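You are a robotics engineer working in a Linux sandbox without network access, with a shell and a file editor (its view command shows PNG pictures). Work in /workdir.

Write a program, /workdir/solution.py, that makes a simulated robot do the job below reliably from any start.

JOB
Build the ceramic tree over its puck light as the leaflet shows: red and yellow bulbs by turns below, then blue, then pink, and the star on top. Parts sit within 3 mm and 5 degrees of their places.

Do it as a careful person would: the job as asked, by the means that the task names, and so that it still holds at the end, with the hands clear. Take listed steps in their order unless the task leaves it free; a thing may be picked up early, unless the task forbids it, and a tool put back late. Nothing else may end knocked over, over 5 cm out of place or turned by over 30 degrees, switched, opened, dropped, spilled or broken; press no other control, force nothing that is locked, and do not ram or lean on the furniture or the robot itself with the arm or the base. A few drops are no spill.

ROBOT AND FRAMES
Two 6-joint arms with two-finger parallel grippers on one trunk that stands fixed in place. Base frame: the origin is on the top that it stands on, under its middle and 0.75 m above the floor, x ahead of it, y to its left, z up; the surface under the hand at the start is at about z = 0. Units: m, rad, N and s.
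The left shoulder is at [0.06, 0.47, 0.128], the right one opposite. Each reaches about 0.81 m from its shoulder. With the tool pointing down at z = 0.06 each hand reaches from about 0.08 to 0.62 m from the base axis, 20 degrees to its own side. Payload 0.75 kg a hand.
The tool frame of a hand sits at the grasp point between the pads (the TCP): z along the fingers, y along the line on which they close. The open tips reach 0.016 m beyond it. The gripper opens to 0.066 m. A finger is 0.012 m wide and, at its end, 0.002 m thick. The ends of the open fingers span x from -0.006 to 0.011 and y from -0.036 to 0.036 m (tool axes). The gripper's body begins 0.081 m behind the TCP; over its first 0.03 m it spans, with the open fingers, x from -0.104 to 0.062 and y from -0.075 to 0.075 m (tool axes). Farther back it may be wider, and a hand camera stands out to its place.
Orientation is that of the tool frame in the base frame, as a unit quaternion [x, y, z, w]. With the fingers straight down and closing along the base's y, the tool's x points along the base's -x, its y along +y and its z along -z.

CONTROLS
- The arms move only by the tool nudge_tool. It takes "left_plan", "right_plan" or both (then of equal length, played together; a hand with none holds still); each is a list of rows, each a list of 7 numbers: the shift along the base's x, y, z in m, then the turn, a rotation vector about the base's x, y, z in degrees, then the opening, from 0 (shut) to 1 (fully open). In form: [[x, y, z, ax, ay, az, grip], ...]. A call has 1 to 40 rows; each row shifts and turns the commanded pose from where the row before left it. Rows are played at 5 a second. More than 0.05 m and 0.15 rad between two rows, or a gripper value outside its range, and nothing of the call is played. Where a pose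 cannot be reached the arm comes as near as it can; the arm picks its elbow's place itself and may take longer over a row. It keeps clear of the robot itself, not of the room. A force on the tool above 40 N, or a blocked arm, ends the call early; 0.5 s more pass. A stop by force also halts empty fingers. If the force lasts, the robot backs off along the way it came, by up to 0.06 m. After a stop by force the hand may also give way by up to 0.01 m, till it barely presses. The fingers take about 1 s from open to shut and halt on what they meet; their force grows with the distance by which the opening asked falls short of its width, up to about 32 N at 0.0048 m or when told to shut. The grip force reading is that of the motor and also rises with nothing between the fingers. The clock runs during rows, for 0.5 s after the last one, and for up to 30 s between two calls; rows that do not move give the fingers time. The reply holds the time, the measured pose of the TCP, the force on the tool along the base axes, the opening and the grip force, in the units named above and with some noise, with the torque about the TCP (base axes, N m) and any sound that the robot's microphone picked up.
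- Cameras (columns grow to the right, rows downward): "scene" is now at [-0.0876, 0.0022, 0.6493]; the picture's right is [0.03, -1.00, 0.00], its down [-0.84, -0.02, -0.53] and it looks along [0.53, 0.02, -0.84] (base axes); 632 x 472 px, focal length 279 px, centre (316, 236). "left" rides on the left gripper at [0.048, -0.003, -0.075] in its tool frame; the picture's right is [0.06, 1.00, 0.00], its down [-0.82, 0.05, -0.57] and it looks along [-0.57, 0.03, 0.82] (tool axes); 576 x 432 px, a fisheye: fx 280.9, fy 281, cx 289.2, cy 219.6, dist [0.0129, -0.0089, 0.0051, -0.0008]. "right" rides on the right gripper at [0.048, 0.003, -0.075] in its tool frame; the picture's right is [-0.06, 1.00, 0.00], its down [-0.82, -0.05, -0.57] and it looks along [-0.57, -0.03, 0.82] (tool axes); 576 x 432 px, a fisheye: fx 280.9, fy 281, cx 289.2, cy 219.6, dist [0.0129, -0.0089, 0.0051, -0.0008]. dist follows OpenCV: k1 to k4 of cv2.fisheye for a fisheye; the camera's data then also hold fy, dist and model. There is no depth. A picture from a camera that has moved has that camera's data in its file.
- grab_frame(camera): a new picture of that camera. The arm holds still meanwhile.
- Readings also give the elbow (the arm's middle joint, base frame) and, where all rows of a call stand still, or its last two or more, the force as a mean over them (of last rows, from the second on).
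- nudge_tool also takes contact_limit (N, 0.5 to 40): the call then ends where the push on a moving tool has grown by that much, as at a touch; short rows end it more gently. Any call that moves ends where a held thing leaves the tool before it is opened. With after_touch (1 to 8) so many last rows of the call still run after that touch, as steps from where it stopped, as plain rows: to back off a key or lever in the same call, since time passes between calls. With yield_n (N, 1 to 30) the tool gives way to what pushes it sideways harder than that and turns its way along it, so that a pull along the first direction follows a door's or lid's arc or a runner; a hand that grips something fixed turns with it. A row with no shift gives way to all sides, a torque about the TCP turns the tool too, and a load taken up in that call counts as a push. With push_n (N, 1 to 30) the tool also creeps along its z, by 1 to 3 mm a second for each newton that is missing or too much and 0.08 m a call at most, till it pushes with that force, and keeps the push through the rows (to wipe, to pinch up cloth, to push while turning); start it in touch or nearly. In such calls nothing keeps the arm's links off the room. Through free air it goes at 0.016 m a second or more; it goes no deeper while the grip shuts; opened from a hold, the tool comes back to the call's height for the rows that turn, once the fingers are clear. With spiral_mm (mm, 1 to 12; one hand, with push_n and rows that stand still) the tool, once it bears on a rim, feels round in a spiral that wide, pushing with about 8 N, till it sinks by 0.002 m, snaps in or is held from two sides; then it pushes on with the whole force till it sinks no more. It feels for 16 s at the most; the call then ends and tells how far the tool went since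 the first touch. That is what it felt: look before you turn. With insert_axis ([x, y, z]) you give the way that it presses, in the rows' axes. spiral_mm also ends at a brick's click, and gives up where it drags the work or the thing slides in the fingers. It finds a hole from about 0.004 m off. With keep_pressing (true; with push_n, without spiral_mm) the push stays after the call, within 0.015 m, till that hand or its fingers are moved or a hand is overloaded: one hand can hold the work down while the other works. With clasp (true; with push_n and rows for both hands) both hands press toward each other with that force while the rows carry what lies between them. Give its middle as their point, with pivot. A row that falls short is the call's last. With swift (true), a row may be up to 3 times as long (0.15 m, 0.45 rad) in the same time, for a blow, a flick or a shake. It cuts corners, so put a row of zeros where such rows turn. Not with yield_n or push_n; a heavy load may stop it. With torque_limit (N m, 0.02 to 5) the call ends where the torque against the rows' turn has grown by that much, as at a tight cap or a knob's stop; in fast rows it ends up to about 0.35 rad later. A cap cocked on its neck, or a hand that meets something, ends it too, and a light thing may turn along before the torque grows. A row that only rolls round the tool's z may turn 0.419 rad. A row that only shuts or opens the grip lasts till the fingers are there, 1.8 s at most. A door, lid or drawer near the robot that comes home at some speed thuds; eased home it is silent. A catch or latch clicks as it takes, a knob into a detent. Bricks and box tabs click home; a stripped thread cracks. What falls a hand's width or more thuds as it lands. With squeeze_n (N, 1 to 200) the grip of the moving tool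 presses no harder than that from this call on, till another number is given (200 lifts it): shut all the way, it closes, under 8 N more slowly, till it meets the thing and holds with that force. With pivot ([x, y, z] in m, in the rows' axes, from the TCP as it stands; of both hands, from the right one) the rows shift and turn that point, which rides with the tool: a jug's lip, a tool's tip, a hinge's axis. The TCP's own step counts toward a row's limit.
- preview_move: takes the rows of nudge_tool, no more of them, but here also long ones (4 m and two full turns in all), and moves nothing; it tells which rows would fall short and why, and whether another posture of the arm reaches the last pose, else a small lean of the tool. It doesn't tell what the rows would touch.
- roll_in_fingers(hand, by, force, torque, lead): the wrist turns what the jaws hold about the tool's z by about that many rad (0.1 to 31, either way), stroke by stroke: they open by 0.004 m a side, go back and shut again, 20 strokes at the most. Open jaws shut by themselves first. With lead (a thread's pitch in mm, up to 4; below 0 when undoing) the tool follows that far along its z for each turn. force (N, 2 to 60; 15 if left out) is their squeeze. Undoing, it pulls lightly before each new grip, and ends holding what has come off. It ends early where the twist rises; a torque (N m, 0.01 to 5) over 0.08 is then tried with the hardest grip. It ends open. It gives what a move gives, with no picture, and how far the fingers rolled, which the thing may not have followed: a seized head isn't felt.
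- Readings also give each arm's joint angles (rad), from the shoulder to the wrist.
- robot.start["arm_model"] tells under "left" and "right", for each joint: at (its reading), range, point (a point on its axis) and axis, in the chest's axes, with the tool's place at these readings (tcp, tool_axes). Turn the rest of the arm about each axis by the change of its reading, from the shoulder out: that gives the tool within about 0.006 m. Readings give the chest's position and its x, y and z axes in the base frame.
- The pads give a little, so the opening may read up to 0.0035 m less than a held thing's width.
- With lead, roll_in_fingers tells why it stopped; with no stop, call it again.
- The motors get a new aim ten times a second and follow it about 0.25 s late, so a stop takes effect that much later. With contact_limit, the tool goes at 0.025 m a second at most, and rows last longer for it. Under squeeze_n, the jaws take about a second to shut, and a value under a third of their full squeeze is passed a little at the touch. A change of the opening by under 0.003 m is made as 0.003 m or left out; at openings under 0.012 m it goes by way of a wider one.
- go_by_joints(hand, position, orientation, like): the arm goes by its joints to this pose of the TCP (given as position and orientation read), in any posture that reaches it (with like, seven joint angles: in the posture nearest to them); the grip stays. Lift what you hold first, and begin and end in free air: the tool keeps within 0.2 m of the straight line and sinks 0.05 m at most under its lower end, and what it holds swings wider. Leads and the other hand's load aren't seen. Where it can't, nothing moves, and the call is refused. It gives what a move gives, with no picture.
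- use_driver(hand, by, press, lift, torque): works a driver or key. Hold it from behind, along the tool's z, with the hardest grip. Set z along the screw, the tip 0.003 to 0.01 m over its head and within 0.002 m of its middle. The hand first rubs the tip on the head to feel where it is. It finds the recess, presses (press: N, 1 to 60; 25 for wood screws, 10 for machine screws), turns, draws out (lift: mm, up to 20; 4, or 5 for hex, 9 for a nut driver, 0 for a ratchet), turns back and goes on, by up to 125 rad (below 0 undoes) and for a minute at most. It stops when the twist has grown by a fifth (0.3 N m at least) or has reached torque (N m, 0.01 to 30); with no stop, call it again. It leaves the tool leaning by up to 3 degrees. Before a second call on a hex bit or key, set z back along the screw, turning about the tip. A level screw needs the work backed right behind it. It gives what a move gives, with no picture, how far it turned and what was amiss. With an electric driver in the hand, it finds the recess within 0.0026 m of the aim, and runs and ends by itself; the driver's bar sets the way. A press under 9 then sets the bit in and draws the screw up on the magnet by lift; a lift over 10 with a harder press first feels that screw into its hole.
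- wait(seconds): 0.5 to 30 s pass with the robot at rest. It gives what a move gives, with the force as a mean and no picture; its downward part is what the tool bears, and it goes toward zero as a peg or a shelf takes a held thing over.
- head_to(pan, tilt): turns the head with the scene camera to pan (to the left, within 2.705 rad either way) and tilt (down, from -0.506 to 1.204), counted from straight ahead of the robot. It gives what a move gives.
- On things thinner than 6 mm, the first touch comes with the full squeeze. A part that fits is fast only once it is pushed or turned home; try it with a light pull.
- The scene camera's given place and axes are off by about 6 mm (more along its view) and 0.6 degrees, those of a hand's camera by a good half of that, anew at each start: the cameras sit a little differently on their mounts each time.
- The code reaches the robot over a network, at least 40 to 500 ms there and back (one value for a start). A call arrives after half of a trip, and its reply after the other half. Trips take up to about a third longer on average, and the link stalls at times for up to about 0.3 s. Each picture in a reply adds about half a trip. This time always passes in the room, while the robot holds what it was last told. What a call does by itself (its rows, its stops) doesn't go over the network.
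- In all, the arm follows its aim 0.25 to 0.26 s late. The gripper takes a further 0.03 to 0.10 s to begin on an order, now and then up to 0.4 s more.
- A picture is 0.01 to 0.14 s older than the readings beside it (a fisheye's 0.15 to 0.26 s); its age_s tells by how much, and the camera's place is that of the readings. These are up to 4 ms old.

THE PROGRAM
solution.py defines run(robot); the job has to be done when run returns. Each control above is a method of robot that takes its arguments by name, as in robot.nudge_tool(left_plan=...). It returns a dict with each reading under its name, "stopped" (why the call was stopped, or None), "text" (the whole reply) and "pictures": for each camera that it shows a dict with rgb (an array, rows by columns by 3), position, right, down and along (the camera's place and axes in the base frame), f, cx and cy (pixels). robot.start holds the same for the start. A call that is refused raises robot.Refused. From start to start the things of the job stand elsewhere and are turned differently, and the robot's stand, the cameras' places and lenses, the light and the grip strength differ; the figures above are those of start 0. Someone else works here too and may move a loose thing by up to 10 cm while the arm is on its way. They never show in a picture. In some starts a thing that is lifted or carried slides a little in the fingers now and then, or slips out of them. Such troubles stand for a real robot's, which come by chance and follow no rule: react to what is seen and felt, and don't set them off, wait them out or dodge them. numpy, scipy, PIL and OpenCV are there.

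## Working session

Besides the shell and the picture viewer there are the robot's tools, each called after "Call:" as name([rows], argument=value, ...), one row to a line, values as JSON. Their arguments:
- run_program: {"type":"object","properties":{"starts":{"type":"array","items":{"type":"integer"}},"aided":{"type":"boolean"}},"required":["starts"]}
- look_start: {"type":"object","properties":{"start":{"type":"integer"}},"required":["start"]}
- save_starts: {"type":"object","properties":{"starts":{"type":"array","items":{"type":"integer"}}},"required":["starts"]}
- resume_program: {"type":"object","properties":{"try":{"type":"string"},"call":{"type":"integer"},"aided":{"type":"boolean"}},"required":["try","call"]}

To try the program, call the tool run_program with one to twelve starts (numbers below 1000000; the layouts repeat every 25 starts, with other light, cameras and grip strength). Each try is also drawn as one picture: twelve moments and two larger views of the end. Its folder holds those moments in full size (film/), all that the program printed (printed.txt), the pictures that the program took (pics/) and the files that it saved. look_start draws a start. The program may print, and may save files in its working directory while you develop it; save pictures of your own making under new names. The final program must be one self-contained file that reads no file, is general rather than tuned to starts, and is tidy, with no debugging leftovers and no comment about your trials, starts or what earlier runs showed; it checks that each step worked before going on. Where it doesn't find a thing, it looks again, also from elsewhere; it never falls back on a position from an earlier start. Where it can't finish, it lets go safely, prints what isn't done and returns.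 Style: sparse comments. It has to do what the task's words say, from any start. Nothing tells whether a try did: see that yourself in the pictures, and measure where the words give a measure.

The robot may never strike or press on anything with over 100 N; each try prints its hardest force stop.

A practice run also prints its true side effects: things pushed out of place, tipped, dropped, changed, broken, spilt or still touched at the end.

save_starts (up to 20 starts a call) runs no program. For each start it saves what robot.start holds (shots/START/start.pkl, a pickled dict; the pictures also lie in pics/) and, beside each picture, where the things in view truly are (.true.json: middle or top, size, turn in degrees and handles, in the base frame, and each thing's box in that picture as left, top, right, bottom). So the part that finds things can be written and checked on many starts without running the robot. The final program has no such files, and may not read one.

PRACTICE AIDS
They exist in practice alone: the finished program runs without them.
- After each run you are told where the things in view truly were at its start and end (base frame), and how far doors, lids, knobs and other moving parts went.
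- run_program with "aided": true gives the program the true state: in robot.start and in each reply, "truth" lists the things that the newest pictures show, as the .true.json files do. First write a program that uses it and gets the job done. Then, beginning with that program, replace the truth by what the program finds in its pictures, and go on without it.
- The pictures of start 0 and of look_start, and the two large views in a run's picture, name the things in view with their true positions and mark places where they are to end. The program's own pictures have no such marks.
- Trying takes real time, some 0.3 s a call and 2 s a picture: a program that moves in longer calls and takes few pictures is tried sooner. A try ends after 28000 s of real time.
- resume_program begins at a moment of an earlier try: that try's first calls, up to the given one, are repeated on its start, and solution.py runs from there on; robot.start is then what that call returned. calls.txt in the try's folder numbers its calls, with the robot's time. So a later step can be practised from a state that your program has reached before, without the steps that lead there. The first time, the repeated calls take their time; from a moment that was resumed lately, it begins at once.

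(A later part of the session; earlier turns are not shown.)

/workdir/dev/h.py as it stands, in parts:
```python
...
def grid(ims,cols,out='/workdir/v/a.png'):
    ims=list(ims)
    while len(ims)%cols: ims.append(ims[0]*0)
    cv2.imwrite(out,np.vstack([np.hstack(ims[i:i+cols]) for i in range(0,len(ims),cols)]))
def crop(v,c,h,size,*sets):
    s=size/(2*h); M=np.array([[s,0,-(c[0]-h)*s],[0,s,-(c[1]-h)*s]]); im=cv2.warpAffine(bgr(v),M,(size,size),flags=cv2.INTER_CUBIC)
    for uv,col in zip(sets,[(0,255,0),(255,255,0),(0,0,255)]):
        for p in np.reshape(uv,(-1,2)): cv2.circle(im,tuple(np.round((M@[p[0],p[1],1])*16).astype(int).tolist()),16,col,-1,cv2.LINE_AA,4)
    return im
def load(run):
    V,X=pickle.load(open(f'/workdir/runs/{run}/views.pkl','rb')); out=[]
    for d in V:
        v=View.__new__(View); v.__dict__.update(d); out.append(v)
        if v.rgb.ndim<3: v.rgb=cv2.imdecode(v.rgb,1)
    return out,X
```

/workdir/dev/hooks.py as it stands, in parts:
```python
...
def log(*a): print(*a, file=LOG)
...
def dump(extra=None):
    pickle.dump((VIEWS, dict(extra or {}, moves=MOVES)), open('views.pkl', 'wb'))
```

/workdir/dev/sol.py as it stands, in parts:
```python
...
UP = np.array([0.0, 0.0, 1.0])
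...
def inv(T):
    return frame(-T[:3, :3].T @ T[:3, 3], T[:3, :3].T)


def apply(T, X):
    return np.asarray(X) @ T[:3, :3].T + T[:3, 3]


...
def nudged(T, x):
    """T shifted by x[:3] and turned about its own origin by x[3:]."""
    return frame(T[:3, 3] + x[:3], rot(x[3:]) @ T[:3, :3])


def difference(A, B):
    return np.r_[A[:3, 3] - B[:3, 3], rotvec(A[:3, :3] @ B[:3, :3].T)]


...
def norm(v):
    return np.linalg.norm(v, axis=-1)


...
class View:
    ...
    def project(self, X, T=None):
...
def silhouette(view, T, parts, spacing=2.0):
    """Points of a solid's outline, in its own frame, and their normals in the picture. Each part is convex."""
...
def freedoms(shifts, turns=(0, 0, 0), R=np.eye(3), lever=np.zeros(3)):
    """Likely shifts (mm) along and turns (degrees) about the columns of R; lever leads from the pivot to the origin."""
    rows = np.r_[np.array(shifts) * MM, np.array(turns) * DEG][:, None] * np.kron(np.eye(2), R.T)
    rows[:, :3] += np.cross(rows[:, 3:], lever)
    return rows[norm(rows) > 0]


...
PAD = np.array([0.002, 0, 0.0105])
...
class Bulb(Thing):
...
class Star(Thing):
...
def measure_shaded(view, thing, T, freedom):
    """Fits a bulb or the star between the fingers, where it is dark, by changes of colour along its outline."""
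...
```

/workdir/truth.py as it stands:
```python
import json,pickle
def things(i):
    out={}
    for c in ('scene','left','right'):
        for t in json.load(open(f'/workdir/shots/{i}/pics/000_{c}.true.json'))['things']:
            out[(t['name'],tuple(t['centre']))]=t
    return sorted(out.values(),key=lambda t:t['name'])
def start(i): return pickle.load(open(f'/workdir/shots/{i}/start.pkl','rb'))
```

```bash
cd /workdir; sed -n 476,510p runs/012_start0/log.txt | grep -v drift | cut -c1-200; for s in 0 1 2 4; do echo $s; grep "measure_held" runs/012_start$s/log.txt | sed 's/array//g; s/  */ /g' | cut -c15-; done | head -75; cat dev/t12.py
```

```text
   move settle l [177.3  40.7  43.3] err [-1.4  0.  -0.8  0.1  0.  -0.1] w 27.7 F [ 0.3  0.6 -0.2] 537.8  
   move pick l [179.2  42.   20.3] err [ 0.4  1.3 -1.8  0.4  0.3  0.2] w 27.7 F [0.2 0.1 0. ] 539.8  
   move settle l [177.6  39.8  18.5] err [-1.1 -0.8  0.5 -0.2  0.1  0. ] w 27.7 F [-0.2  1.4 -0.4] 541.4  
   move settle l [177.6  39.9  18.6] err [-1.1 -0.8  0.6 -0.   0.2 -0.2] w 28.1 F [0.5 0.1 1.5] 543.0  
   move pick l [179.6  39.5  19.3] err [0. 0. 0. 0. 0. 0.] w 11.8 F [ 0.5 -1.8  2.1] 545.4  
   move pick l [178.5  40.1  28.7] err [-0.2 -0.5 -1.4 -0.  -0.2 -0. ] w 11.8 F [ 0.3 -0.2 -1.9] 547.2  
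   move pick l [178.6  42.1  52.1] err [-0.1  1.5 -1.   0.2 -0.1  0.1] w 11.8 F [-1.4  0.6 -1.2] 549.2  
   move travel l [351.1   2.1 150.4] err [ 0.8  0.4  0.3 -0.1  0.3 -0.1] w 11.8 F [-0.2  0.5 -0.8] 557.2  
 view 62 lower/install left 557.2
  measure_held (True, 'grip point', array([ 6.6,  0. , 11.8]), 'change', array([-0.1,  0.1, -1.4, -0.1, -1.8, -0.1]))
  aim [0. 0. 0.]
   move lower l [350.    2.5 134.3] err [-0.1  1.  -1.5  0.   0.1 -0.1] w 11.8 F [-3.7  3.5 -1.6] 560.1  
   move settle l [349.8   0.4 134.6] err [-0.4 -1.1  0.8 -0.3 -0.1 -0. ] w 11.8 F [0.5 0.4 0. ] 561.7  
   move settle l [351.3   2.9 132. ] err [ 1.1  1.4 -1.8  0.1  0.1 -0.1] w 11.8 F [-1.2  0.3  0.3] 563.2  
   move settle l [349.4   0.6 132.4] err [-0.8 -1.  -1.4 -0.1  0.  -0.2] w 11.8 F [ 3.6 -2.7  1.6] 564.8  
   move settle l [350.6   2.3 130.2] err [ 0.5  0.8 -3.7  0.2  0.2  0.2] w 11.8 F [ 2.6 -2.1  0.9] 566.2  
   move lower l [350.7   2.1 122.1] err [0.4 0.6 1.3 0.1 0.1 0. ] w 11.8 F [-1.2  0.6  0.2] 568.4  
  NOTE lowered blue bulb [0.5 0.6 1.2 0.1 0.1 0. ]
   move let_go l [350.6   1.9 122.2] err [0. 0. 0. 0. 0. 0.] w 23.6 F [-0.8  0.8  0. ] 569.9  
   move let_go l [349.9   2.5 156.5] err [-0.7  0.6 -0.8  0.   0.2 -0.1] w 23.6 F [-0.3  0.1 -0.4] 572.5  
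 view 63 install/fit_bulb left 572.5
   fit blue bulb 0.77 [-1.  -0.3  0.   0.   0.   0. ]
  seated ('blue bulb', 4, True)
STEP fit_bulb ['medium tier', 'blue']
  plan ('blue bulb', np.float64(0.18), 'right', 0)
  plan ('blue bulb', np.float64(0.18), 'right', 0)
   move travel l [338.8 452.3 300.6] err [-1.2  1.   0.6  0.2 -0.4 -0.1] w 23.6 F [-0.6  0.4 -0.2] 577.8  
   move travel r [ 216.6 -242.3   73.6] err [-0.5  0.   0.6 -0.1  0.2 -0.2] w 27.4 F [ 0.1  0.3 -0.6] 581.8  
 view 64 pick/install right 581.8
   fit blue bulb 0.74 [1.5 0.7 0.5 0.  0.  0. ]
   fit blue bulb 0.75 [ 1.7  0.8 -0.   0.   0.   0. ]
  sight ('blue bulb', np.True_, array([ 217.6, -243. ,    7.5,    0. ,    0. ,    0. ]), 'moved', array([ 1.7,  0.8, -0. ,  0. ,  0. ,  0. ]))
0
(True, 'grip point', ([ 2.4, -0.2, 10.3]), 'change', ([ 0.1, -0.2, -0.2, 0. , -0. , -0. ]))
(True, 'grip point', ([1.8, 0. , 9.6]), 'change', ([-0. , 0. , -0.3, 0. , 0.1, -0.1]))
(True, 'grip point', ([1.9, 0.1, 9.9]), 'change', ([ 0.2, 0. , 0.2, -0. , 0.1, -0. ]))
(True, 'grip point', ([ 1.5, -0. , 11. ]), 'change', ([ 0.5, -0. , 0.3, -0. , 0.9, -0. ]))
(True, 'grip point', ([ 1.6, -0.2, 10.5]), 'change', ([-0.8, -0. , 0.4, -0.4, -1.6, 0.1]))
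(True, 'grip point', ([ 0.6, 0. , 11.2]), 'change', ([-5.1, -0. , 0.4, 0.1, -9.3, 0. ]))
(True, 'grip point', ([ 1.7, -0.1, 11.6]), 'change', ([ 3.5, -0.1, 0.6, -0. , 7. , 0. ]))
(True, 'grip point', ([2.8, 0.1, 9.5]), 'change', ([ 1.7, -0. , 0.3, 0.3, 2.1, -0. ]))
(True, 'grip point', ([ 3.1, -0.1, 11.4]), 'change', ([ 1.1, -0.1, 0.1, -0. , 2.2, 0. ]))
(True, 'grip point', ([ 2.4, -0.1, 10.7]), 'change', ([ 0.7, -0.1, -0.1, 0.1, 1. , 0. ]))
(True, 'grip point', ([ 1.8, -0.1, 10.6]), 'change', ([ 0. , -0.2, -0.9, 0.2, 0.4, 0.2]))
(True, 'grip point', ([ 1.8, 0. , 10.8]), 'change', ([-0.1, 0.2, 0.3, -0.1, -0.1, 0. ]))
(True, 'grip point', ([ 1.4, -0.1, 11.2]), 'change', ([-4.9, -0.1, 0.3, 0. , -9.5, -0. ]))
(True, 'grip point', ([ 6.6, 0. , 11.8]), 'change', ([-0.1, 0.1, -1.4, -0.1, -1.8, -0.1]))
(True, 'grip point', ([ 2.2, 0. , 11.2]), 'change', ([-0.5, 0.1, 0.6, -0.1, -1.9, -0. ]))
(True, 'grip point', ([ 1.6, -0.1, 11.1]), 'change', ([ 1.2, -0.1, 0.3, -0. , 2.2, 0. ]))
(True, 'grip point', ([ 3.2, -0.1, 10.6]), 'change', ([ 1.2, -0.1, 0.1, -0. , 1.5, -0. ]))
(True, 'grip point', ([ 2.8, -0.1, 11. ]), 'change', ([ 1. , -0.1, 0. , 0.2, 1. , 0. ]))
(False, 'grip point', ([ 1.7, -0. , 11.9]), 'change', ([0., 0., 0., 0., 0., 0.]))
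(True, 'grip point', ([ 2. , -0. , 11.9]), 'change', ([ 1.2, -0. , 0. , 0. , 0.9, -0.3]))
(True, 'grip point', ([ 2.9, -0.1, 10.9]), 'change', ([ 0.8, -0.1, -0.3, 0.2, 1.6, -0. ]))
(True, 'grip point', ([ 1.9, -0. , 10.8]), 'change', ([ 0.9, -0.1, -0.6, 0.1, 1.4, -0. ]))
(True, 'grip point', ([ 1.7, -0. , 10.7]), 'change', ([ 1.2, -0.1, -0.2, 0. , 1.9, 0. ]))
(True, 'grip point', ([ 2.1, -0.3, 10.5]), 'change', ([-0.7, -0.2, 0.3, -0.2, -0.9, 0.3]))
1
(True, 'grip point', ([ 2. , 0. , 11.2]), 'change', ([-0.6, 0. , 1. , 0. , -0. , 0. ]))
(True, 'grip point', ([ 2.4, 0. , 10.7]), 'change', ([-0.4, 0.1, -0.2, -0. , 0. , 0. ]))
(True, 'grip point', ([ 2.6, 0. , 10.9]), 'change', ([ 1. , -0.1, 0.1, 0. , 0.7, -0.3]))
(True, 'grip point', ([ 1.7, 0. , 10.2]), 'change', ([-3. , 0. , 0.5, 0. , -5.5, 0. ]))
(True, 'grip point', ([ 2.6, -0. , 10.5]), 'change', ([ 0. , 0. , 0.1, -0.1, -0.7, 0. ]))
(True, 'grip point', ([ 2.8, -0.1, 10.4]), 'change', ([ 0.2, -0. , -0.1, -0. , 0.2, 0. ]))
(True, 'grip point', ([2.8, 0. , 9.7]), 'change', ([ 1.2, 0. , -0.9, 0.1, 3.4, -0. ]))
(True, 'grip point', ([2.8, 0.1, 9.5]), 'change', ([-0. , 0.1, -0.2, 0. , -0.1, 0. ]))
(True, 'grip point', ([3. , 0. , 9.4]), 'change', ([ 0.1, -0.1, -0.1, -0. , -0.3, 0. ]))
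(True, 'grip point', ([ 2., 0., 10.]), 'change', ([ 0.5, -0. , -0.2, 0.1, -0.1, 0. ]))
(True, 'grip point', ([2.6, 0. , 9.4]), 'change', ([ 0.7, 0. , -0.6, -0. , 0. , -0. ]))
(True, 'grip point', ([ 2.5, -0. , 10.4]), 'change', ([ 0.8, 0. , -0.2, -0. , 0.8, 0. ]))
(True, 'grip point', ([ 3.3, 0. , 10. ]), 'change', ([ 1.2, -0.1, -0.2, 0.2, 0.8, -0. ]))
(True, 'grip point', ([ 1.7, 0.1, 10.4]), 'change', ([-0.2, 0.2, -0.6, -0.1, 0.2, -0. ]))
(True, 'grip point', ([ 1.8, 0.1, 10.8]), 'change', ([-0. , 0.2, 0.4, -0.2, -0.2, -0. ]))
(True, 'grip point', ([ 2.6, -0. , 11.8]), 'change', ([ 0.4, -0.1, 0.1, 0.1, -0.5, 0. ]))
(True, 'grip point', ([ 2.8, -0. , 11.1]), 'change', ([ 0.7, 0. , 0.1, -0.1, -0.6, 0. ]))
(True, 'grip point', ([ 1.9, -0. , 10. ]), 'change', ([ 1.3, -0.1, -0.1, 0.1, 1.3, -0. ]))
(True, 'grip point', ([ 2. , -0. , 10.2]), 'change', ([ 0.7, -0. , -0.3, 0.1, 0.2, 0. ]))
(True, 'grip point', ([2.1, 0. , 9.7]), 'change', ([ 0.3, -0. , -0.5, 0.1, -0.1, 0. ]))
(True, 'grip point', ([2.3, 0. , 7. ]), 'change', ([ 0.1, 0. , -0. , -0. , 0.1, -0.2]))
(True, 'grip point', ([2.3, 0. , 7.2]), 'change', ([ 0.6, -0. , 0.2, 0. , 0.5, -1.1]))
(True, 'grip point', ([ 3.1, -0. , 9.9]), 'change', ([ 0.3, 0.1, -0.8, -0.2, 0.3, 0. ]))
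(True, 'grip point', ([ 2. , -0.1, 9.7]), 'change', ([ 1.2, -0.1, -0.2, 0.1, 1.7, 0. ]))
(True, 'grip point', ([2.1, 0.1, 9.7]), 'change', ([ 1.1, 0. , -0.2, 0.2, 1.4, -0. ]))
(True, 'grip point', ([ 1.6, -0.2, 9.7]), 'change', ([-0.2, 0.2, -0.4, -0.5, -0. , 0.2]))
2
(True, 'grip point', ([ 2.1, -0.1, 10.1]), 'change', ([-0.3, -0.1, 0.2, -0. , 0. , -0. ]))
(True, 'grip point', ([ 1.4, 0.1, 10.8]), 'change', ([-0.1, 0.2, -0.2, -0.1, 0. , 0.1]))
(True, 'grip point', ([ 1.4, 0.1, 10.8]), 'change', ([ 0.1, 0. , -0. , -0. , 0.1, -0. ]))
(True, 'grip point', ([ 2. , -0. , 9.8]), 'change', ([ 0.2, -0. , -0.4, 0. , 0.2, -0. ]))
(True, 'grip point', ([ 2.7, -0. , 10.1]), 'change', ([ 0.2, -0. , -0.4, 0. , 0.1, 0. ]))
(True, 'grip point', ([ 0.9, 0. , 11.9]), 'change', ([-3.5, 0. , 0.2, 0. , -6.2, 0. ]))
(True, 'grip point', ([ 2.1, 0. , 10.5]), 'change', ([ 0.7, 0. , -0.1, 0. , 1.4, 0. ]))
(True, 'grip point', ([ 1.6, -0. , 9.7]), 'change', ([ 0.9, -0.1, -0.2, 0.1, 1. , 0. ]))
(True, 'grip point', ([ 2.1, -0.1, 9.8]), 'change', ([ 0.3, -0. , -0.8, -0.1, -0.7, 0. ]))
(True, 'grip point', ([ 1.4, -0. , 9.1]), 'change', ([-0. , -0.2, -1.1, 0.1, 0.4, -0.1]))
(True, 'grip point', ([1.7, 0.1, 9.6]), 'change', ([-0. , 0.3, 0.6, -0.1, -0.4, 0.1]))
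(True, 'grip point', ([ 1.9, -0. , 8.9]), 'change', ([-0.3, -0.1, -0.2, 0.2, -0.8, -0.1]))
(True, 'grip point', ([1.7, 0. , 9.3]), 'change', ([ 0.5, -0.1, -0.6, 0.4, 0.8, -0. ]))
(True, 'grip point', ([ 2.3, 0. , 10.1]), 'change', ([ 0.7, -0. , -0.5, 0. , 1.2, -0. ]))
(True, 'grip point', ([ 2.3, -0. , 9.9]), 'change', ([ 0.4, -0.1, -0.4, 0.2, 0.7, -0. ]))
4
(True, 'grip point', ([ 0.4, -0. , 9.8]), 'change', ([-0.7, -0. , 1.3, 0. , -0. , -0. ]))
(True, 'grip point', ([0.8, 0.1, 9.9]), 'change', ([-0.4, 0.3, -0.1, -0.2, -0.2, 0.1]))
(True, 'grip point', ([ 0.8, 0.1, 10. ]), 'change', ([ 0.1, 0. , 0.1, -0. , 0. , 0. ]))
(True, 'grip point', ([ 1.2, -0. , 9.9]), 'change', ([ 0.3, -0. , 0.3, -0. , -0.4, 0. ]))
(True, 'grip point', ([ 1. , -0. , 9.8]), 'change', ([-0.9, 0.1, -0.4, -0.2, -1.2, 0.1]))
(True, 'grip point', ([2.4, 0. , 9.8]), 'change', ([-0.5, 0. , -0. , 0. , -1. , 0. ]))
from h import *
ims=[]
for run in sys.argv[1:]:
    V,X=load(run)
    for n,v in enumerate(V):
        if v.thing and ('bulb' in v.thing or 'star' in v.thing) and v.tag.startswith('seat'):
            th=Star('s') if v.thing=='star' else Bulb('red')
            T=v.tool@v.held; A=v.tool[:3,:3]; t0=time.time()
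            T2,share=measure_shaded(v,th,T,freedoms((1.2,0.3,1.2),(0.5,3,0.5),A,T[:3,3]-apply(v.tool,PAD)))
            pts,_=silhouette(v,T2,th.parts); c=v.project(apply(T,0.015*UP)); H=inv(v.tool)@T2
            im=crop(v,c,55,240,v.project(apply(T2,pts))[::2]); cv2.putText(im,f'{run[-2:]} {n}',(2,12),0,0.4,(0,0,0),1); ims.append(im)
            print(run,n,v.thing,round(share,2),'grip',(apply(H,th.grip_height*UP)*1000).round(1),'was',(apply(v.held,th.grip_height*UP)*1000).round(1),'turn',np.degrees(difference(H,v.held)[3:]).round(1),'foot',((H-v.held)[:3,3]*1000).round(1))
grid(ims,6)
```

```bash
cd /workdir/dev; cat > t12.py <<'EOF'
from h import *
ims=[]
for run in sys.argv[1:]:
    V,X=load(run)
    for n,v in enumerate(V):
        if v.thing and ('bulb' in v.thing or 'star' in v.thing) and v.tag.startswith('lower'):
            th=Star('s') if v.thing=='star' else Bulb('red')
            T=v.tool@v.held; A=v.tool[:3,:3]; t0=time.time()
            T2,share=measure_shaded(v,th,T,freedoms((1.2,0.3,1.2),(0.5,3,0.5),A,T[:3,3]-apply(v.tool,PAD)))
            pts,_=silhouette(v,T2,th.parts); c=v.project(apply(T,0.015*UP)); H=inv(v.tool)@T2
            turn=np.degrees(difference(H,v.held)[3:])
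            if abs(turn[1])<3 and share>0.55 and n%9: continue
            for o in (0,1):
                im=crop(v,c,55,250,*[v.project(apply(T2,pts))[::2]]*o); cv2.putText(im,f'{run[-2:]} {n} {turn[1]:.1f} {share:.2f}',(2,12),0,0.45,(0,255,255),1); ims.append(im)
grid(ims[:30],6)
EOF
python3 t12.py 012_start0 012_start1 012_start2
```

```text
(no output)
```

View /workdir/v/a.png

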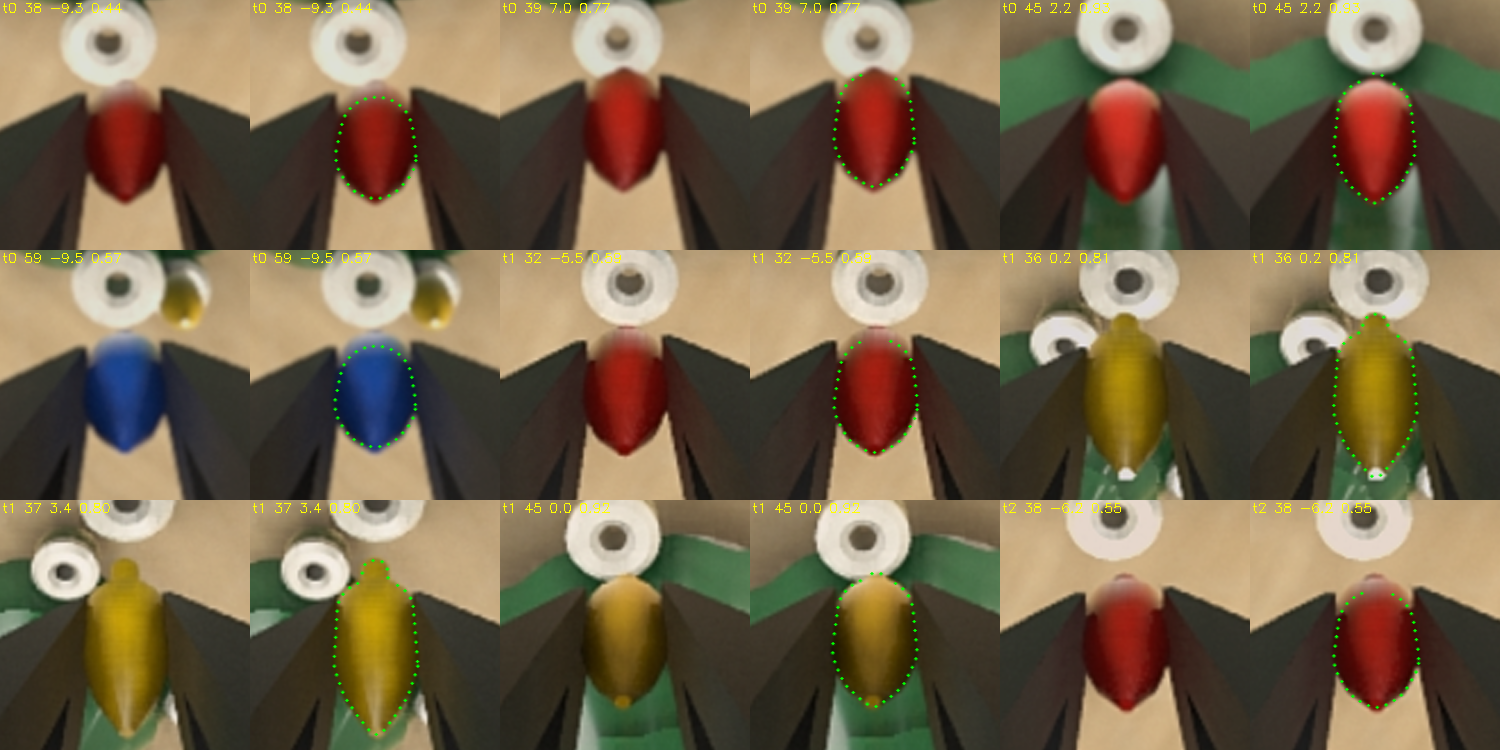

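```bash
cd /workdir/dev; cat > t21.py <<'EOF'
from h import *
def shaded(view, thing, T, axes, pivot, cap=20, lam=0.7, gain=3.0):
    light = np.log(view.colours + 15)
    image = (100 * (light - 0.6 * light.mean(2, keepdims=True))).astype(np.float32)
    points, normals = silhouette(view, T, thing.parts)
    trials = np.mgrid[-6:6.1:0.4, -7:7.1:0.7, -12:12.1:1.5].reshape(3, -1).T
    motion = trials @ freedoms((1, 0, 1), (0, 1, 0), axes, T[:3, 3] - pivot)
    lever = points @ T[:3, :3].T
    uv = view.project(T[:3, 3] + lever + motion[:, None, :3] + np.cross(motion[:, None, 3:], lever))
    inner, outer, beyond = (cv2.remap(image, (uv + d * normals).astype(np.float32), None, cv2.INTER_LINEAR) for d in (-1.1, 1.1, 3.5))
    score = (np.minimum(norm(inner - outer), cap) - lam * np.minimum(norm(outer - beyond), cap)).mean(1)
    belief = gain * score - 3 * np.log(1 + ((trials / [1.2, 1.2, 1.5]) ** 2).sum(1))
    weights = np.exp(belief - belief.max()) * (norm((trials - trials[belief.argmax()]) / [1, 2, 4]) < 1)
    return nudged(T, np.average(motion, 0, weights)), score[belief.argmax()]
if __name__=='__main__':
  VV=[]
  for run in ['012_start0','012_start1','012_start2','012_start4','010_start0','010_start1','010_start2']:
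    V,X=load(run); prev=None
    for n,v in enumerate(V):
        if v.thing and ('bulb' in v.thing or 'star' in v.thing) and v.tag[:4] in('lowe','seat'):
            if prev==n-1: continue
            prev=n; VV.append((run,n,v))
  pickle.dump(VV,open('/tmp/held.pkl','wb'))
  for kw in (dict(),dict(cap=14),dict(cap=30,gain=2),dict(lam=1.0),dict(lam=0.4),dict(gain=6)):
    R=[];P=[];Q=[];rng=np.random.default_rng(0);t=time.time()
    for run,n,v in VV:
        th=Star('s') if v.thing=='star' else Bulb('red'); T=v.tool@v.held; A=v.tool[:3,:3]; pv=apply(v.tool,PAD)
        T2,s=shaded(v,th,T,A,pv,**kw); d=difference(inv(v.tool)@T2,v.held); R.append([d[0]*1000,d[2]*1000,np.degrees(d[4])]); Q.append(s)
        U=nudged(T,rng.uniform(-1,1,3)*[2,4,6]@freedoms((1,0,1),(0,1,0),A,T[:3,3]-pv))
        T3,s=shaded(v,th,U,A,pv,**kw); d=difference(inv(v.tool)@T3,inv(v.tool)@T2); P.append([d[0]*1000,d[2]*1000,np.degrees(d[4])])
    R,P=np.array(R),np.array(P); print(kw,len(R),'mean',R.mean(0),'sd',R.std(0),'max',np.abs(R).max(0),'| perturbed rms',np.sqrt((P**2).mean(0)),'max',np.abs(P).max(0),'score',np.round([min(Q),np.median(Q)],1),round((time.time()-t)/len(R)/2,2))
EOF
python3 t21.py
```

```text
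{} 54 mean [ 1.522 -2.354  1.086] sd [0.994 1.436 1.131] max [3.827 6.099 4.155] | perturbed rms [1.345 1.743 2.161] max [5.553 7.365 7.416] score [ 8.9 12.8] 0.14
{'cap': 14} 54 mean [ 0.631 -1.331  0.679] sd [0.963 1.299 0.674] max [3.732 6.09  3.928] | perturbed rms [2.057 2.283 3.631] max [4.68  5.334 6.842] score [5.3 7.5] 0.13
{'cap': 30, 'gain': 2} 54 mean [ 1.253 -1.643  1.241] sd [0.806 0.966 0.947] max [3.464 4.735 4.077] | perturbed rms [1.132 1.204 2.063] max [4.559 3.474 7.12 ] score [14.  19.7] 0.12
{'lam': 1.0} 54 mean [ 2.282 -3.518  1.099] sd [1.006 1.469 1.303] max [4.75  6.754 4.429] | perturbed rms [0.677 1.005 1.484] max [3.    3.134 5.516] score [ 6.4 10.7] 0.12
{'lam': 0.4} 54 mean [ 0.561 -0.922  0.75 ] sd [0.671 0.739 0.618] max [3.2   4.243 3.662] | perturbed rms [1.819 1.892 3.023] max [5.009 4.243 6.49 ] score [12.8 15. ] 0.12
{'gain': 6} 54 mean [ 2.326 -3.774  0.783] sd [0.918 1.308 1.371] max [4.575 6.75  4.353] | perturbed rms [0.488 0.838 1.187] max [2.037 2.385 4.205] score [10.4 13.6] 0.13
```

```bash
cd /workdir/dev; cat > t21.py <<'EOF'
from h import *
def shaded(view, thing, T, axes, pivot, cap=20, lam=0.7, gain=3.0, ds=(-1.1,1.1,2.3,4.3), add=15, k=0.6):
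    light = np.log(view.colours + add)
    image = (100*(add+100)/115 * (light - k * light.mean(2, keepdims=True))).astype(np.float32)
    points, normals = silhouette(view, T, thing.parts)
    trials = np.mgrid[-6:6.1:0.4, -7:7.1:0.7, -12:12.1:1.5].reshape(3, -1).T
    motion = trials @ freedoms((1, 0, 1), (0, 1, 0), axes, T[:3, 3] - pivot)
    lever = points @ T[:3, :3].T
    uv = view.project(T[:3, 3] + lever + motion[:, None, :3] + np.cross(motion[:, None, 3:], lever))
    a,b,c,d = (cv2.remap(image, (uv + d * normals).astype(np.float32), None, cv2.INTER_LINEAR) for d in ds)
    score = (np.minimum(norm(a-b), cap) - lam * np.minimum(norm(c-d), cap)).mean(1)
    belief = gain * score - 3 * np.log(1 + ((trials / [1.2, 1.2, 1.5]) ** 2).sum(1))
    weights = np.exp(belief - belief.max()) * (norm((trials - trials[belief.argmax()]) / [1, 2, 4]) < 1)
    return nudged(T, np.average(motion, 0, weights)), score[belief.argmax()]
if __name__=='__main__':
  VV=pickle.load(open('/tmp/held.pkl','rb'))
  for kw in (dict(gain=5),dict(gain=5,lam=0.3),dict(gain=5,lam=0),dict(gain=4,cap=30,lam=0.3),dict(gain=4,cap=30,lam=0.6),dict(gain=4,cap=30,lam=0.3,k=0.3),dict(gain=4,cap=30,lam=0.3,add=60),dict(gain=6,cap=20,lam=0.3,ds=(-.7,.7,2.5,4)),dict(gain=4,cap=30,lam=0.3,ds=(-1.3,.9,2.3,4.3))):
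    R=[];P=[];Q=[];rng=np.random.default_rng(0);t=time.time()
    for run,n,v in VV:
        th=Star('s') if v.thing=='star' else Bulb('red'); T=v.tool@v.held; A=v.tool[:3,:3]; pv=apply(v.tool,PAD)
        T2,s=shaded(v,th,T,A,pv,**kw); d=difference(inv(v.tool)@T2,v.held); R.append([d[0]*1000,d[2]*1000,np.degrees(d[4])]); Q.append(s)
        U=nudged(T,rng.uniform(-1,1,3)*[2,4,6]@freedoms((1,0,1),(0,1,0),A,T[:3,3]-pv))
        T3,s=shaded(v,th,U,A,pv,**kw); d=difference(inv(v.tool)@T3,inv(v.tool)@T2); P.append([d[0]*1000,d[2]*1000,np.degrees(d[4])])
    R,P=np.array(R),np.array(P); np.set_printoptions(precision=1); print(list(kw.values()),'mean',R.mean(0),'sd',R.std(0),'max',np.abs(R).max(0),'| pert rms',np.sqrt((P**2).mean(0)),'max',np.abs(P).max(0),'score',np.round([min(Q),np.median(Q)],1))
EOF
python3 t21.py
```

```text
[5] mean [ 0.9 -1.2  0.9] sd [0.8 1.1 1. ] max [3.1 5.  3.7] | pert rms [0.7 1.3 1.3] max [2.1 2.9 3.9] score [12.8 14.8]
[5, 0.3] mean [ 0.4 -0.6  0.6] sd [0.5 0.6 0.6] max [2.3 2.9 3.4] | pert rms [1.2 1.5 2.3] max [4.7 2.9 6.5] score [14.9 17.4]
[5, 0] mean [ 0.1 -0.1  0.1] sd [0.4 0.3 0.2] max [1.  1.5 0.8] | pert rms [1.5 1.8 2.9] max [4.3 3.4 6.4] score [17.  19.8]
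[4, 30, 0.3] mean [ 0.5 -0.6  0.6] sd [0.6 0.6 0.8] max [2.4 2.8 3.5] | pert rms [1.  1.3 1.9] max [4.  2.8 6.6] score [20.5 26.2]
[4, 30, 0.6] mean [ 0.7 -0.9  0.8] sd [0.6 0.8 0.9] max [2.6 3.7 4.1] | pert rms [0.5 1.1 1.3] max [1.5 2.8 3.3] score [18.5 24.1]
[4, 30, 0.3, 0.3] mean [ 0.4 -0.6  0.6] sd [0.5 0.6 0.7] max [2.  2.7 3.6] | pert rms [0.9 1.4 1.9] max [3.8 2.9 6.3] score [21.8 26.4]
[4, 30, 0.3, 60] mean [ 0.5 -0.5  0.7] sd [0.5 0.6 0.8] max [1.8 3.5 4.3] | pert rms [0.6 1.  1.4] max [2.6 2.4 5.4] score [18.8 23.5]
[6, 20, 0.3, (-0.7, 0.7, 2.5, 4)] mean [ 0.5 -0.7  0.6] sd [0.6 0.6 0.8] max [2.4 2.7 3.8] | pert rms [0.7 1.2 1.5] max [3.2 2.8 6.4] score [13.4 17.4]
[4, 30, 0.3, (-1.3, 0.9, 2.3, 4.3)] mean [ 0.6 -0.7  0.8] sd [0.6 0.6 0.8] max [2.5 3.2 3.9] | pert rms [1.  1.3 1.9] max [4.  2.6 6.8] score [20.4 26.3]
```

```bash
cd /workdir
python3 - <<'EOF'
import pickle,re
D=pickle.load(open('/workdir/runs/014_start24/prev.pkl','rb'))
print(D[0][1][:260]); print(D[49][1][:300])
import numpy as np
for r in ('012_start0','012_start1','012_start2','012_start4'):
    M=pickle.load(open(f'/workdir/runs/{r}/views.pkl','rb'))[1]['moves']
    M=[m for m in M if m['path'] and m['free'] and m['time']<(570 if r[-1]=='2' else 420 if r[-1]=='4' else 1e4)]
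    e=np.array([[np.linalg.norm(m['e'][:3])*1000,np.degrees(np.linalg.norm(m['e'][3:]))] for m in M])
    k=np.argsort(-e[:,0])[:6]; print(r,len(M),[(M[i]['by'],M[i]['time'],e[i].round(1).tolist()) for i in k], e[:,1].max())
EOF
for s in 0 1 2 4; do grep "NOTE lowered" runs/012_start$s/log.txt | awk '{printf "%s:%s ", $3, $0~/\[/?substr($0,index($0,"[")+1,15):""} END{print ""}'; done; grep -h "fit .*" runs/012_start[01]/log.txt -A1 | grep -B1 seated | grep "fit\|None\|False" | cut -c1-60 | paste - - - | head -20
```

```text
right hand would fall short: row 6, 7, 8, 9, 10, 11, 12, 13, 14, 15, 16, 17, 18, 19, 20, 21, 22, 23, 24, 25, 26, 27, 28, 29, 30, 31, 32, 33, 34, 35, 36, 37, 38 (row 6: the arm would meet the robot's body; short by 0.004 m and 0.0 rad; no clear posture reaches 
right hand would fall short: row 1, 2, 3, 4, 5, 6, 7, 8, 9, 10, 11, 12, 13, 14, 15, 16, 17, 18, 19, 20, 21, 22, 23, 24, 25, 26, 27, 28, 29, 30, 31, 32, 33, 34, 35, 36, 37, 38 (row 1: the arm can't take that pose from this posture; short by 0.026 m and 0.105 rad; no clear posture reaches the last pos
012_start0 257 [('travel', 812.3, [12.7, 0.8]), ('travel', 153.2, [11.6, 1.1]), ('let_go', 804.2, [6.5, 0.5]), ('lower', 306.6, [6.1, 0.5]), ('travel', 44.4, [6.0, 0.5]), ('travel', 424.5, [6.0, 0.6])] 1.1194765951655492
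012_start1 262 [('travel', 141.2, [9.6, 0.8]), ('travel', 409.5, [9.0, 0.8]), ('lower', 632.2, [8.0, 0.6]), ('let_go', 721.8, [7.2, 0.5]), ('travel', 47.4, [6.8, 0.4]), ('travel', 222.0, [6.6, 0.8])] 1.471975815369206
012_start2 168 [('travel', 158.1, [7.9, 0.6]), ('settle', 409.9, [5.9, 0.7]), ('travel', 72.2, [5.7, 1.0]), ('travel', 459.5, [5.3, 0.3]), ('travel', 117.8, [5.2, 0.7]), ('travel', 48.8, [5.1, 0.3])] 1.7036038688343687
012_start4 144 [('travel', 369.3, [184.5, 20.8]), ('travel', 373.1, [9.3, 1.3]), ('travel', 40.3, [7.0, 0.5]), ('travel', 37.0, [6.9, 0.3]), ('travel', 4.1, [6.9, 1.4]), ('travel', 28.7, [6.4, 0.4])] 20.818296956339864
puck: 0.1 -0.2  1.1  large: 0.4  0.6  2.7  red: 0.2 -1.1  0.8  yellow: 0.7  0.5  0.3  red:-0.3  0.4  4.8  red:-0.3 -0.8  0.8  yellow: 0.2  0.1 -1.   red:-0.5 -0.7 -0.4  yellow:-0.9 -0.4 -0.5  medium:-0.2 -1.3  0.9  blue:0.5 0.6 1.2 0.1 blue:-0.1 -0.6  1.2  blue: 0.2  0.1  2.3  blue:-0.5  0.6  0.8  blue:-0.1  0.  -0.6  small: 0.4  0.1  0.9  pink:-0.5  0.1  0.5  pink: 0.  -0.6  2.7  pink: 0.3  0.8  0.4  star:-0.7 -0.3  1.5  
puck: 0.   0.4  0.7  large: 0.4 -0.7  3.   red:-1.1  1.1  0.5  yellow: 0.7  1.   5.1  yellow: 0.7  1.3  6.3  yellow: 0.5  0.6  5.   yellow: 0.7  0.9  5.3  yellow: 0.6 -0.6  2.3  red:-0.2 -0.1  2.2  yellow: 0.4  0.4  0.3  red:-0.2 -0.1  0.2  yellow: 1.   0.6  0.3  medium:-0.3 -0.1  1.2  blue: 0.5  0.6  0.3  blue:-0.1 -0.   2.2  blue:-0.4 -0.3 -0.4  blue: 0.2  0.4  1.2  blue: 0.4 -0.2  1.   small: 0.1 -0.3 -0.1  pink: 0.1 -0.2  0.4  pink: 0.   0.1  0.7  pink:-0.   0.1  0.2  star: 0.2 -0.6  2.9  
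puck: 0.2  0.1  1.9  large: 0.1  0.3  0.8  red: 0.2 -0.3 -0.7  yellow: 0.3 -0.3  0.6  red:-1.9  0.9 -1.4  yellow:-0.1 -0.4 -0.2  red:-0.2  0.1  0.2  yellow:-0.6 -0.3 -0.6  medium:-0.1 -0.4 -0.2  blue: 0.3  0.   2.5  blue:-0.8  0.1  1.   blue: 0.3  0.2  0.   blue:-0.3 -0.2 -0.1  
puck: 0.4  0.9  1.   large: 0.6 -0.   0.7  red:-0.1 -0.4 -0.4  yellow: 0.4 -0.  -0.   red:-0.3 -0.   1.8  yellow:-0.4 -0.5  0.8  red:-0.1  0.1  0.2  yellow: 0.4 -0.5 -0.2  medium:-0.1  0.6  0.1  
   fit red bulb 0.66 [-0.7 -0.4 -0.   0.   0.   0. ]	   fit yellow bulb 0.65 [-0.1 -1.6  0.   0.   0.   0. ]	   fit red bulb 0.54 [ 0.8 -1.6  0.   0.   0.   0. ]
   fit yellow bulb 0.73 [-0.  -1.9  0.   0.   0.   0. ]	   fit red bulb 0.67 [-0.8 -2.1  0.   0.   0.   0. ]	   fit yellow bulb 0.69 [-0.3 -1.8  0.   0.   0.   0. ]
   fit blue bulb 0.77 [-1.  -0.3  0.   0.   0.   0. ]	   fit blue bulb 0.59 [-0.7 -0.6  0.   0.   0.   0. ]	   fit blue bulb 0.73 [0.5 1.6 0.  0.  0.  0. ]
   fit blue bulb 0.75 [ 0.6 -0.9  0.   0.   0.   0. ]	   fit blue bulb 0.65 [1.7 1.4 0.  0.  0.  0. ]	   fit pink bulb 0.67 [-2.7 -0.1  0.   0.   0.   0. ]
  seated ('pink bulb', 2, None)	   fit pink bulb 0.7 [-1.9 -0.2  0.   0.   0.   0. ]	   fit pink bulb 0.67 [-0.6 -2.1  0.   0.   0.   0. ]
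   fit pink bulb 0.68 [0.8 0.9 0.  0.  0.  0. ]	   fit star 0.73 [-1.2 -0.1  0.   0.   0.   0.8]	   fit red bulb 0.55 [-1.  -0.6  0.   0.   0.   0. ]
   fit yellow bulb 0.57 [-1.3 -0.5  0.   0.   0.   0. ]	   fit red bulb 0.71 [-0.7 -0.5  0.   0.   0.   0. ]	   fit yellow bulb 0.74 [ 0.2 -0.7  0.   0.   0.   0. ]
   fit red bulb 0.69 [-0.5 -1.9  0.   0.   0.   0. ]	   fit yellow bulb 0.72 [ 1.3 -0.5 -0.   0.   0.   0. ]	   fit blue bulb 0.66 [0.6 1.1 0.  0.  0.  0. ]
   fit blue bulb 0.63 [0.1 0.1 0.  0.  0.  0. ]	   fit blue bulb 0.7 [-0.4  0.6  0.   0.   0.   0. ]	   fit blue bulb 0.72 [0.4 1.4 0.  0.  0.  0. ]
   fit blue bulb 0.73 [0.1 1.5 0.  0.  0.  0. ]	   fit pink bulb 0.7 [-0.9 -0.4  0.   0.   0.   0. ]	   fit pink bulb 0.73 [ 0.9 -0.1  0.   0.   0.   0. ]
   fit pink bulb 0.81 [0.5 1.  0.  0.  0.  0. ]	   fit star 0.79 [ 0.2 -0.6  0.  -0.   0.   0.7]	
```

```bash
cd /workdir; awk '/STEP fit_bulb/{c++} c==2' runs/012_start1/log.txt | grep -v drift | cut -c1-150; awk '/STEP fit_bulb/{c++} c==3' runs/012_start0/log.txt | grep -v drift | cut -c1-150 | tail -22
```

```text
STEP fit_bulb ['large tier', 'yellow']
  plan ('yellow bulb', np.float64(1.31), 'right', 10)
  plan ('yellow bulb', np.float64(1.31), 'right', 10)
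   move travel r [ 302.  -154.3   66.9] err [ 2.   0.5  1.3  0.2 -0.  -0.1] w 27.9 F [1.  1.2 1.6] 206.5  
 view 34 pick/install right 206.5
   fit yellow bulb 0.86 [-1.6 -0.   1.   0.   0.   0. ]
   fit yellow bulb 0.9 [-1.9  0.5  0.   0.   0.   0. ]
  sight ('yellow bulb', np.True_, array([ 298.2, -154.4,   -0. ,    0. ,    0. ,    0. ]), 'moved', array([-1.9,  0.5,  0. ,  0. ,  0. ,  0. ]))
   move settle r [ 297.7 -155.6   56.9] err [-0.4 -1.3  0.2 -0.1  0.1  0. ] w 27.9 F [ 0.1 -1.2 -0.4] 208.3  
   move pick r [ 297.7 -154.6   35.2] err [-0.4 -0.2  0.5 -0.1  0.   0.2] w 27.9 F [1.5 0.3 0. ] 210.0  
   move settle r [ 297.5 -154.6   30.6] err [-0.7 -0.2 -0.1  0.   0.   0.1] w 27.9 F [ 0.4 -0.2 -0.1] 211.3  
   move pick r [ 297.4 -154.4   30.7] err [0. 0. 0. 0. 0. 0.] w 11.5 F [-0.8  0.9 -0.4] 213.3  
   move pick r [ 296.8 -155.5   40.2] err [-1.3 -1.2 -2.6 -0.2  0.3 -0.1] w 11.5 F [ 0.  -0.5 -1.7] 214.8  
   move pick r [ 297.7 -154.4   65.2] err [-0.5 -0.  -0.5  0.1  0.  -0. ] w 11.5 F [-0.7  0.4 -1. ] 216.5  
   move travel r [348.7  17.1  92.4] err [-1.2 -0.4 -6.5 -0.7  0.3  0.1] w 11.5 F [ 0.7  2.3 -0.3] 222.0  
 view 35 lower/install right 222.0
  measure_held (True, 'grip point', array([ 2.6, -0. , 10.5]), 'change', array([ 0. ,  0. ,  0.1, -0.1, -0.7,  0. ]))
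  aim [-0.4 -0.3  0. ]
   move lower r [349.9  17.1  87.9] err [ 0.3 -0.4  2.2  0.2 -0.2 -0. ] w 11.5 F [ 0.2 -0.1 -0.2] 224.1  
   move settle r [350.6  17.8  88. ] err [ 1.   0.3  4.3  0.5 -0.2 -0.1] w 11.5 F [-0.3  0.2 -0.2] 225.5  
   move settle r [350.5  16.8  88.7] err [ 0.9 -0.7  5.   0.1 -0.2 -0. ] w 11.5 F [-2.4 -4.4 -1. ] 226.8  
   move settle r [350.8  18.1  86.2] err [ 1.1  0.5  2.5  0.3 -0.  -0.1] w 11.5 F [-0.3 -0.6  0.8] 228.0  
   move settle r [348.9  17.2  83.1] err [-0.8 -0.3 -0.8 -0.1 -0.  -0. ] w 11.5 F [-1.  -2.2 -0.7] 229.3  
   move lower r [350.3  18.5  75.9] err [ 0.7  1.   5.1  0.1 -0.1  0.3] w 11.5 F [-2.1 -1.   2.6] 231.4  
  NOTE lowered yellow bulb [ 0.7  1.   5.1  0.1 -0.1  0.3]
   move lower r [350.3  18.9  87.3] err [ 0.5  1.4 -1.5 -0.1  0.1  0.1] w 11.5 F [ 0.5  0.9 -0.2] 232.9  
   move travel r [350.7  17.7  96.1] err [ 0.6 -0.2 -2.8 -0.2  0.2 -0.2] w 11.5 F [ 0.2  0.7 -0.3] 234.2  
 view 36 lower/install right 234.2
  measure_held (True, 'grip point', array([ 2.8, -0.1, 10.4]), 'change', array([ 0.2, -0. , -0.1, -0. ,  0.2,  0. ]))
  aim [ 0.   0.1 -0. ]
   move lower r [350.6  17.1  83.7] err [ 0.4 -1.  -2.1 -0.3  0.   0.3] w 11.5 F [-0.4  0.  -0.4] 236.3  
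   move settle r [350.1  18.3  83.6] err [-0.1  0.2 -0.1  0.1  0.2  0.2] w 11.5 F [1.7 3.8 0.5] 237.6  
   move lower r [350.8  19.5  77. ] err [ 0.6  1.3  6.4  0.7 -0.2 -0.2] w 11.5 F [0.5 1.4 1.1] 239.7  
  NOTE lowered yellow bulb [ 0.7  1.3  6.3  0.7 -0.2 -0.2]
   move lower r [350.6  18.1  90.2] err [ 0.5 -0.   1.5  0.2 -0.1 -0.1] w 11.5 F [-1.7 -2.1 -1. ] 241.2  
   move travel r [351.3  20.2 103. ] err [ 1.1  2.2  4.3  0.4 -0.3 -0.1] w 11.5 F [2.3 2.7 0.9] 242.5  
 view 37 lower/install right 242.5
  measure_held (True, 'grip point', array([2.8, 0. , 9.7]), 'change', array([ 1.2,  0. , -0.9,  0.1,  3.4, -0. ]))
  aim [-0.2 -0.1  0. ]
   move lower r [348.8  14.7  82.7] err [-0.2 -1.1 -2.5 -0.5  0.2  0.1] w 11.8 F [-0.5  0.2 -1.2] 244.9  
   move settle r [348.8  15.7  80.9] err [-0.3 -0.1 -2.3 -0.1  0.1  0.1] w 11.5 F [-0.4  0.9 -0.9] 246.2  
   move settle r [349.6  16.4  83.3] err [ 0.5  0.6  0.2  0.1 -0.1 -0.4] w 11.5 F [1.9 3.  0.5] 247.4  
   move settle r [349.2  16.   83.3] err [ 0.1  0.2  0.1 -0.  -0.1  0.1] w 11.5 F [ 1.4  3.2 -1. ] 248.7  
   move lower r [349.5  16.4  75.1] err [ 0.4  0.6  5.1  0.5 -0.3  0.1] w 11.5 F [-0.3 -0.5 -0.5] 250.8  
  NOTE lowered yellow bulb [ 0.5  0.6  5.   0.4 -0.4  0.1]
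   move lower r [348.5  15.3  87.1] err [-0.6 -0.5 -1.  -0.1  0.1  0.1] w 11.5 F [2.1 3.4 0.5] 252.3  
   move travel r [349.5  16.1  97.9] err [-0.4 -1.4 -0.3 -0.1  0.1 -0.2] w 11.5 F [-0.6  0.1 -1.1] 253.7  
 view 38 lower/install right 253.7
  measure_held (True, 'grip point', array([2.8, 0.1, 9.5]), 'change', array([-0. ,  0.1, -0.2,  0. , -0.1,  0. ]))
  aim [-0.6 -1.1  0. ]
   move lower r [350.9  18.8  86.8] err [ 0.5  0.6  1.9  0.2 -0.   0.2] w 11.5 F [-0.5 -1.7 -0.5] 256.0  
   move settle r [350.4  18.6  84.2] err [ 0.1  0.4  1.2  0.2 -0.   0.2] w 11.5 F [ 0.   1.2 -0.9] 257.3  
   move lower r [351.   19.   75.3] err [ 0.7  0.9  5.5  0.7 -0.3 -0.2] w 11.5 F [-1.7 -1.6  2.1] 259.4  
  NOTE lowered yellow bulb [ 0.7  0.9  5.3  0.6 -0.3 -0.2]
   move lower r [351.5  19.1  88.2] err [ 1.1  1.   0.3  0.1 -0.1 -0. ] w 11.5 F [1.7 4.  1. ] 260.9  
   move travel r [350.7  18.   94.1] err [ 0.5  0.5 -4.  -0.4  0.2 -0. ] w 11.5 F [3.  5.1 0.3] 262.2  
 view 39 lower/install right 262.2
  measure_held (True, 'grip point', array([3. , 0. , 9.4]), 'change', array([ 0.1, -0.1, -0.1, -0. , -0.3,  0. ]))
  aim [-0.7 -1.   0. ]
   move lower r [347.6  17.4  86.7] err [-0.3 -0.3  1.9  0.3 -0.1 -0. ] w 11.5 F [-0.6 -0.2  0.4] 264.3  
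   move settle r [348.1  17.6  86.9] err [ 0.2  0.   4.1  0.3 -0.3 -0. ] w 11.5 F [1.5 3.  0.8] 265.6  
   move settle r [349.3  17.   83.5] err [ 1.5 -0.7  0.7 -0.1  0.  -0.1] w 11.5 F [ 0.1  0.  -0.1] 266.8  
   move settle r [348.4  17.   82.1] err [ 0.6 -0.6 -0.8 -0.   0.1 -0.1] w 11.5 F [1.7 0.9 0.2] 268.1  
   move settle r [348.6  18.   82.6] err [ 0.7  0.3 -0.2  0.2 -0.2 -0. ] w 11.5 F [ 0.9 -0.4 -1. ] 269.4  
   move lower r [348.4  17.   72.1] err [ 0.6 -0.6  2.3  0.2 -0.2 -0.1] w 11.5 F [1.1 1.8 0.9] 271.5  
  NOTE lowered yellow bulb [ 0.6 -0.6  2.3  0.2 -0.2 -0.1]
   move let_go r [348.3  16.8  70.9] err [0. 0. 0. 0. 0. 0.] w 23.6 F [1.4 2.3 0.8] 272.8  
   move let_go r [347.7  15.9 102.7] err [-0.5 -0.9 -3.3 -0.2  0.1  0.1] w 23.6 F [-1.1 -1.7 -0.5] 275.1  
 view 40 install/fit_bulb right 275.1
   fit yellow bulb 0.57 [-1.3 -0.5  0.   0.   0.   0. ]
  seated ('yellow bulb', 5, True)
   move lower r [261.8  21.6  88.2] err [-0.2 -0.1  1.3  0.2 -0.1  0. ] w 11.8 F [0.8 1.7 0.7] 291.9  
   move settle r [262.9  20.2  84.6] err [ 1.  -1.6 -0.3 -0.  -0.1  0. ] w 11.8 F [-1.5 -4.6 -0.1] 293.4  
   move settle r [262.2  23.4  86.1] err [ 0.3  1.7  1.2  0.2 -0.1  0.1] w 11.8 F [-1.4 -3.5 -0.8] 295.0  
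   move settle r [262.2  23.5  85. ] err [ 0.3  1.8  0.1  0.3 -0.   0. ] w 11.8 F [2.3 4.9 1. ] 296.5  
   move settle r [262.1  22.4  83.3] err [ 0.2  0.7 -1.6  0.   0.   0. ] w 11.8 F [1.9 5.2 0.8] 298.0  
   move lower r [261.6  22.2  76.7] err [-0.3  0.5  4.8  0.6 -0.2  0. ] w 11.8 F [1.3 6.7 9.5] 300.2  
  NOTE lowered red bulb [-0.3  0.4  4.8  0.6 -0.2  0. ]
   move lower r [262.   20.9  91.3] err [ 0.1 -0.8  1.4 -0.  -0.1  0.3] w 11.8 F [-1.7 -3.3 -0.9] 301.9  
   move travel r [257.9  26.1 104.1] err [-1.1 -0.6  4.2  0.2 -0.2  0.2] w 11.8 F [-0.9 -3.3 -0.4] 303.5  
 view 39 lower/install right 303.5
  measure_held (True, 'grip point', array([ 1.7, -0.1, 11.6]), 'change', array([ 3.5, -0.1,  0.6, -0. ,  7. ,  0. ]))
  aim [0. 0. 0.]
   move lower r [262.7  21.2  81.4] err [ 0.6 -0.1 -6.1 -0.5  0.1 -0.1] w 11.8 F [ 1.9  3.5 -0.2] 306.6  
   move settle r [261.7  21.5  82.1] err [-0.4  0.3 -3.4 -0.3  0.3  0.1] w 11.8 F [ 1.2  2.9 -0.2] 308.1  
   move settle r [261.7  21.1  84. ] err [-0.4 -0.1 -1.5 -0.1  0.2  0.1] w 11.8 F [ 1.6  1.8 -0.4] 309.6  
   move lower r [261.8  20.5  73.3] err [-0.3 -0.8  0.8 -0.  -0.   0.2] w 11.8 F [-1.1 -1.6 -1.2] 311.8  
  NOTE lowered red bulb [-0.3 -0.8  0.8 -0.  -0.   0.2]
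   move let_go r [262.3  21.1  73.5] err [0. 0. 0. 0. 0. 0.] w 23.6 F [1.7 3.6 0.4] 313.3  
   move let_go r [262.9  20.8 110.8] err [ 0.6 -0.3  2.3  0.2 -0.1  0.1] w 23.6 F [ 0.3  1.4 -0.5] 315.9  
 view 40 install/fit_bulb right 315.9
   fit red bulb 0.54 [ 0.8 -1.6  0.   0.   0.   0. ]
  seated ('red bulb', 0, True)
```

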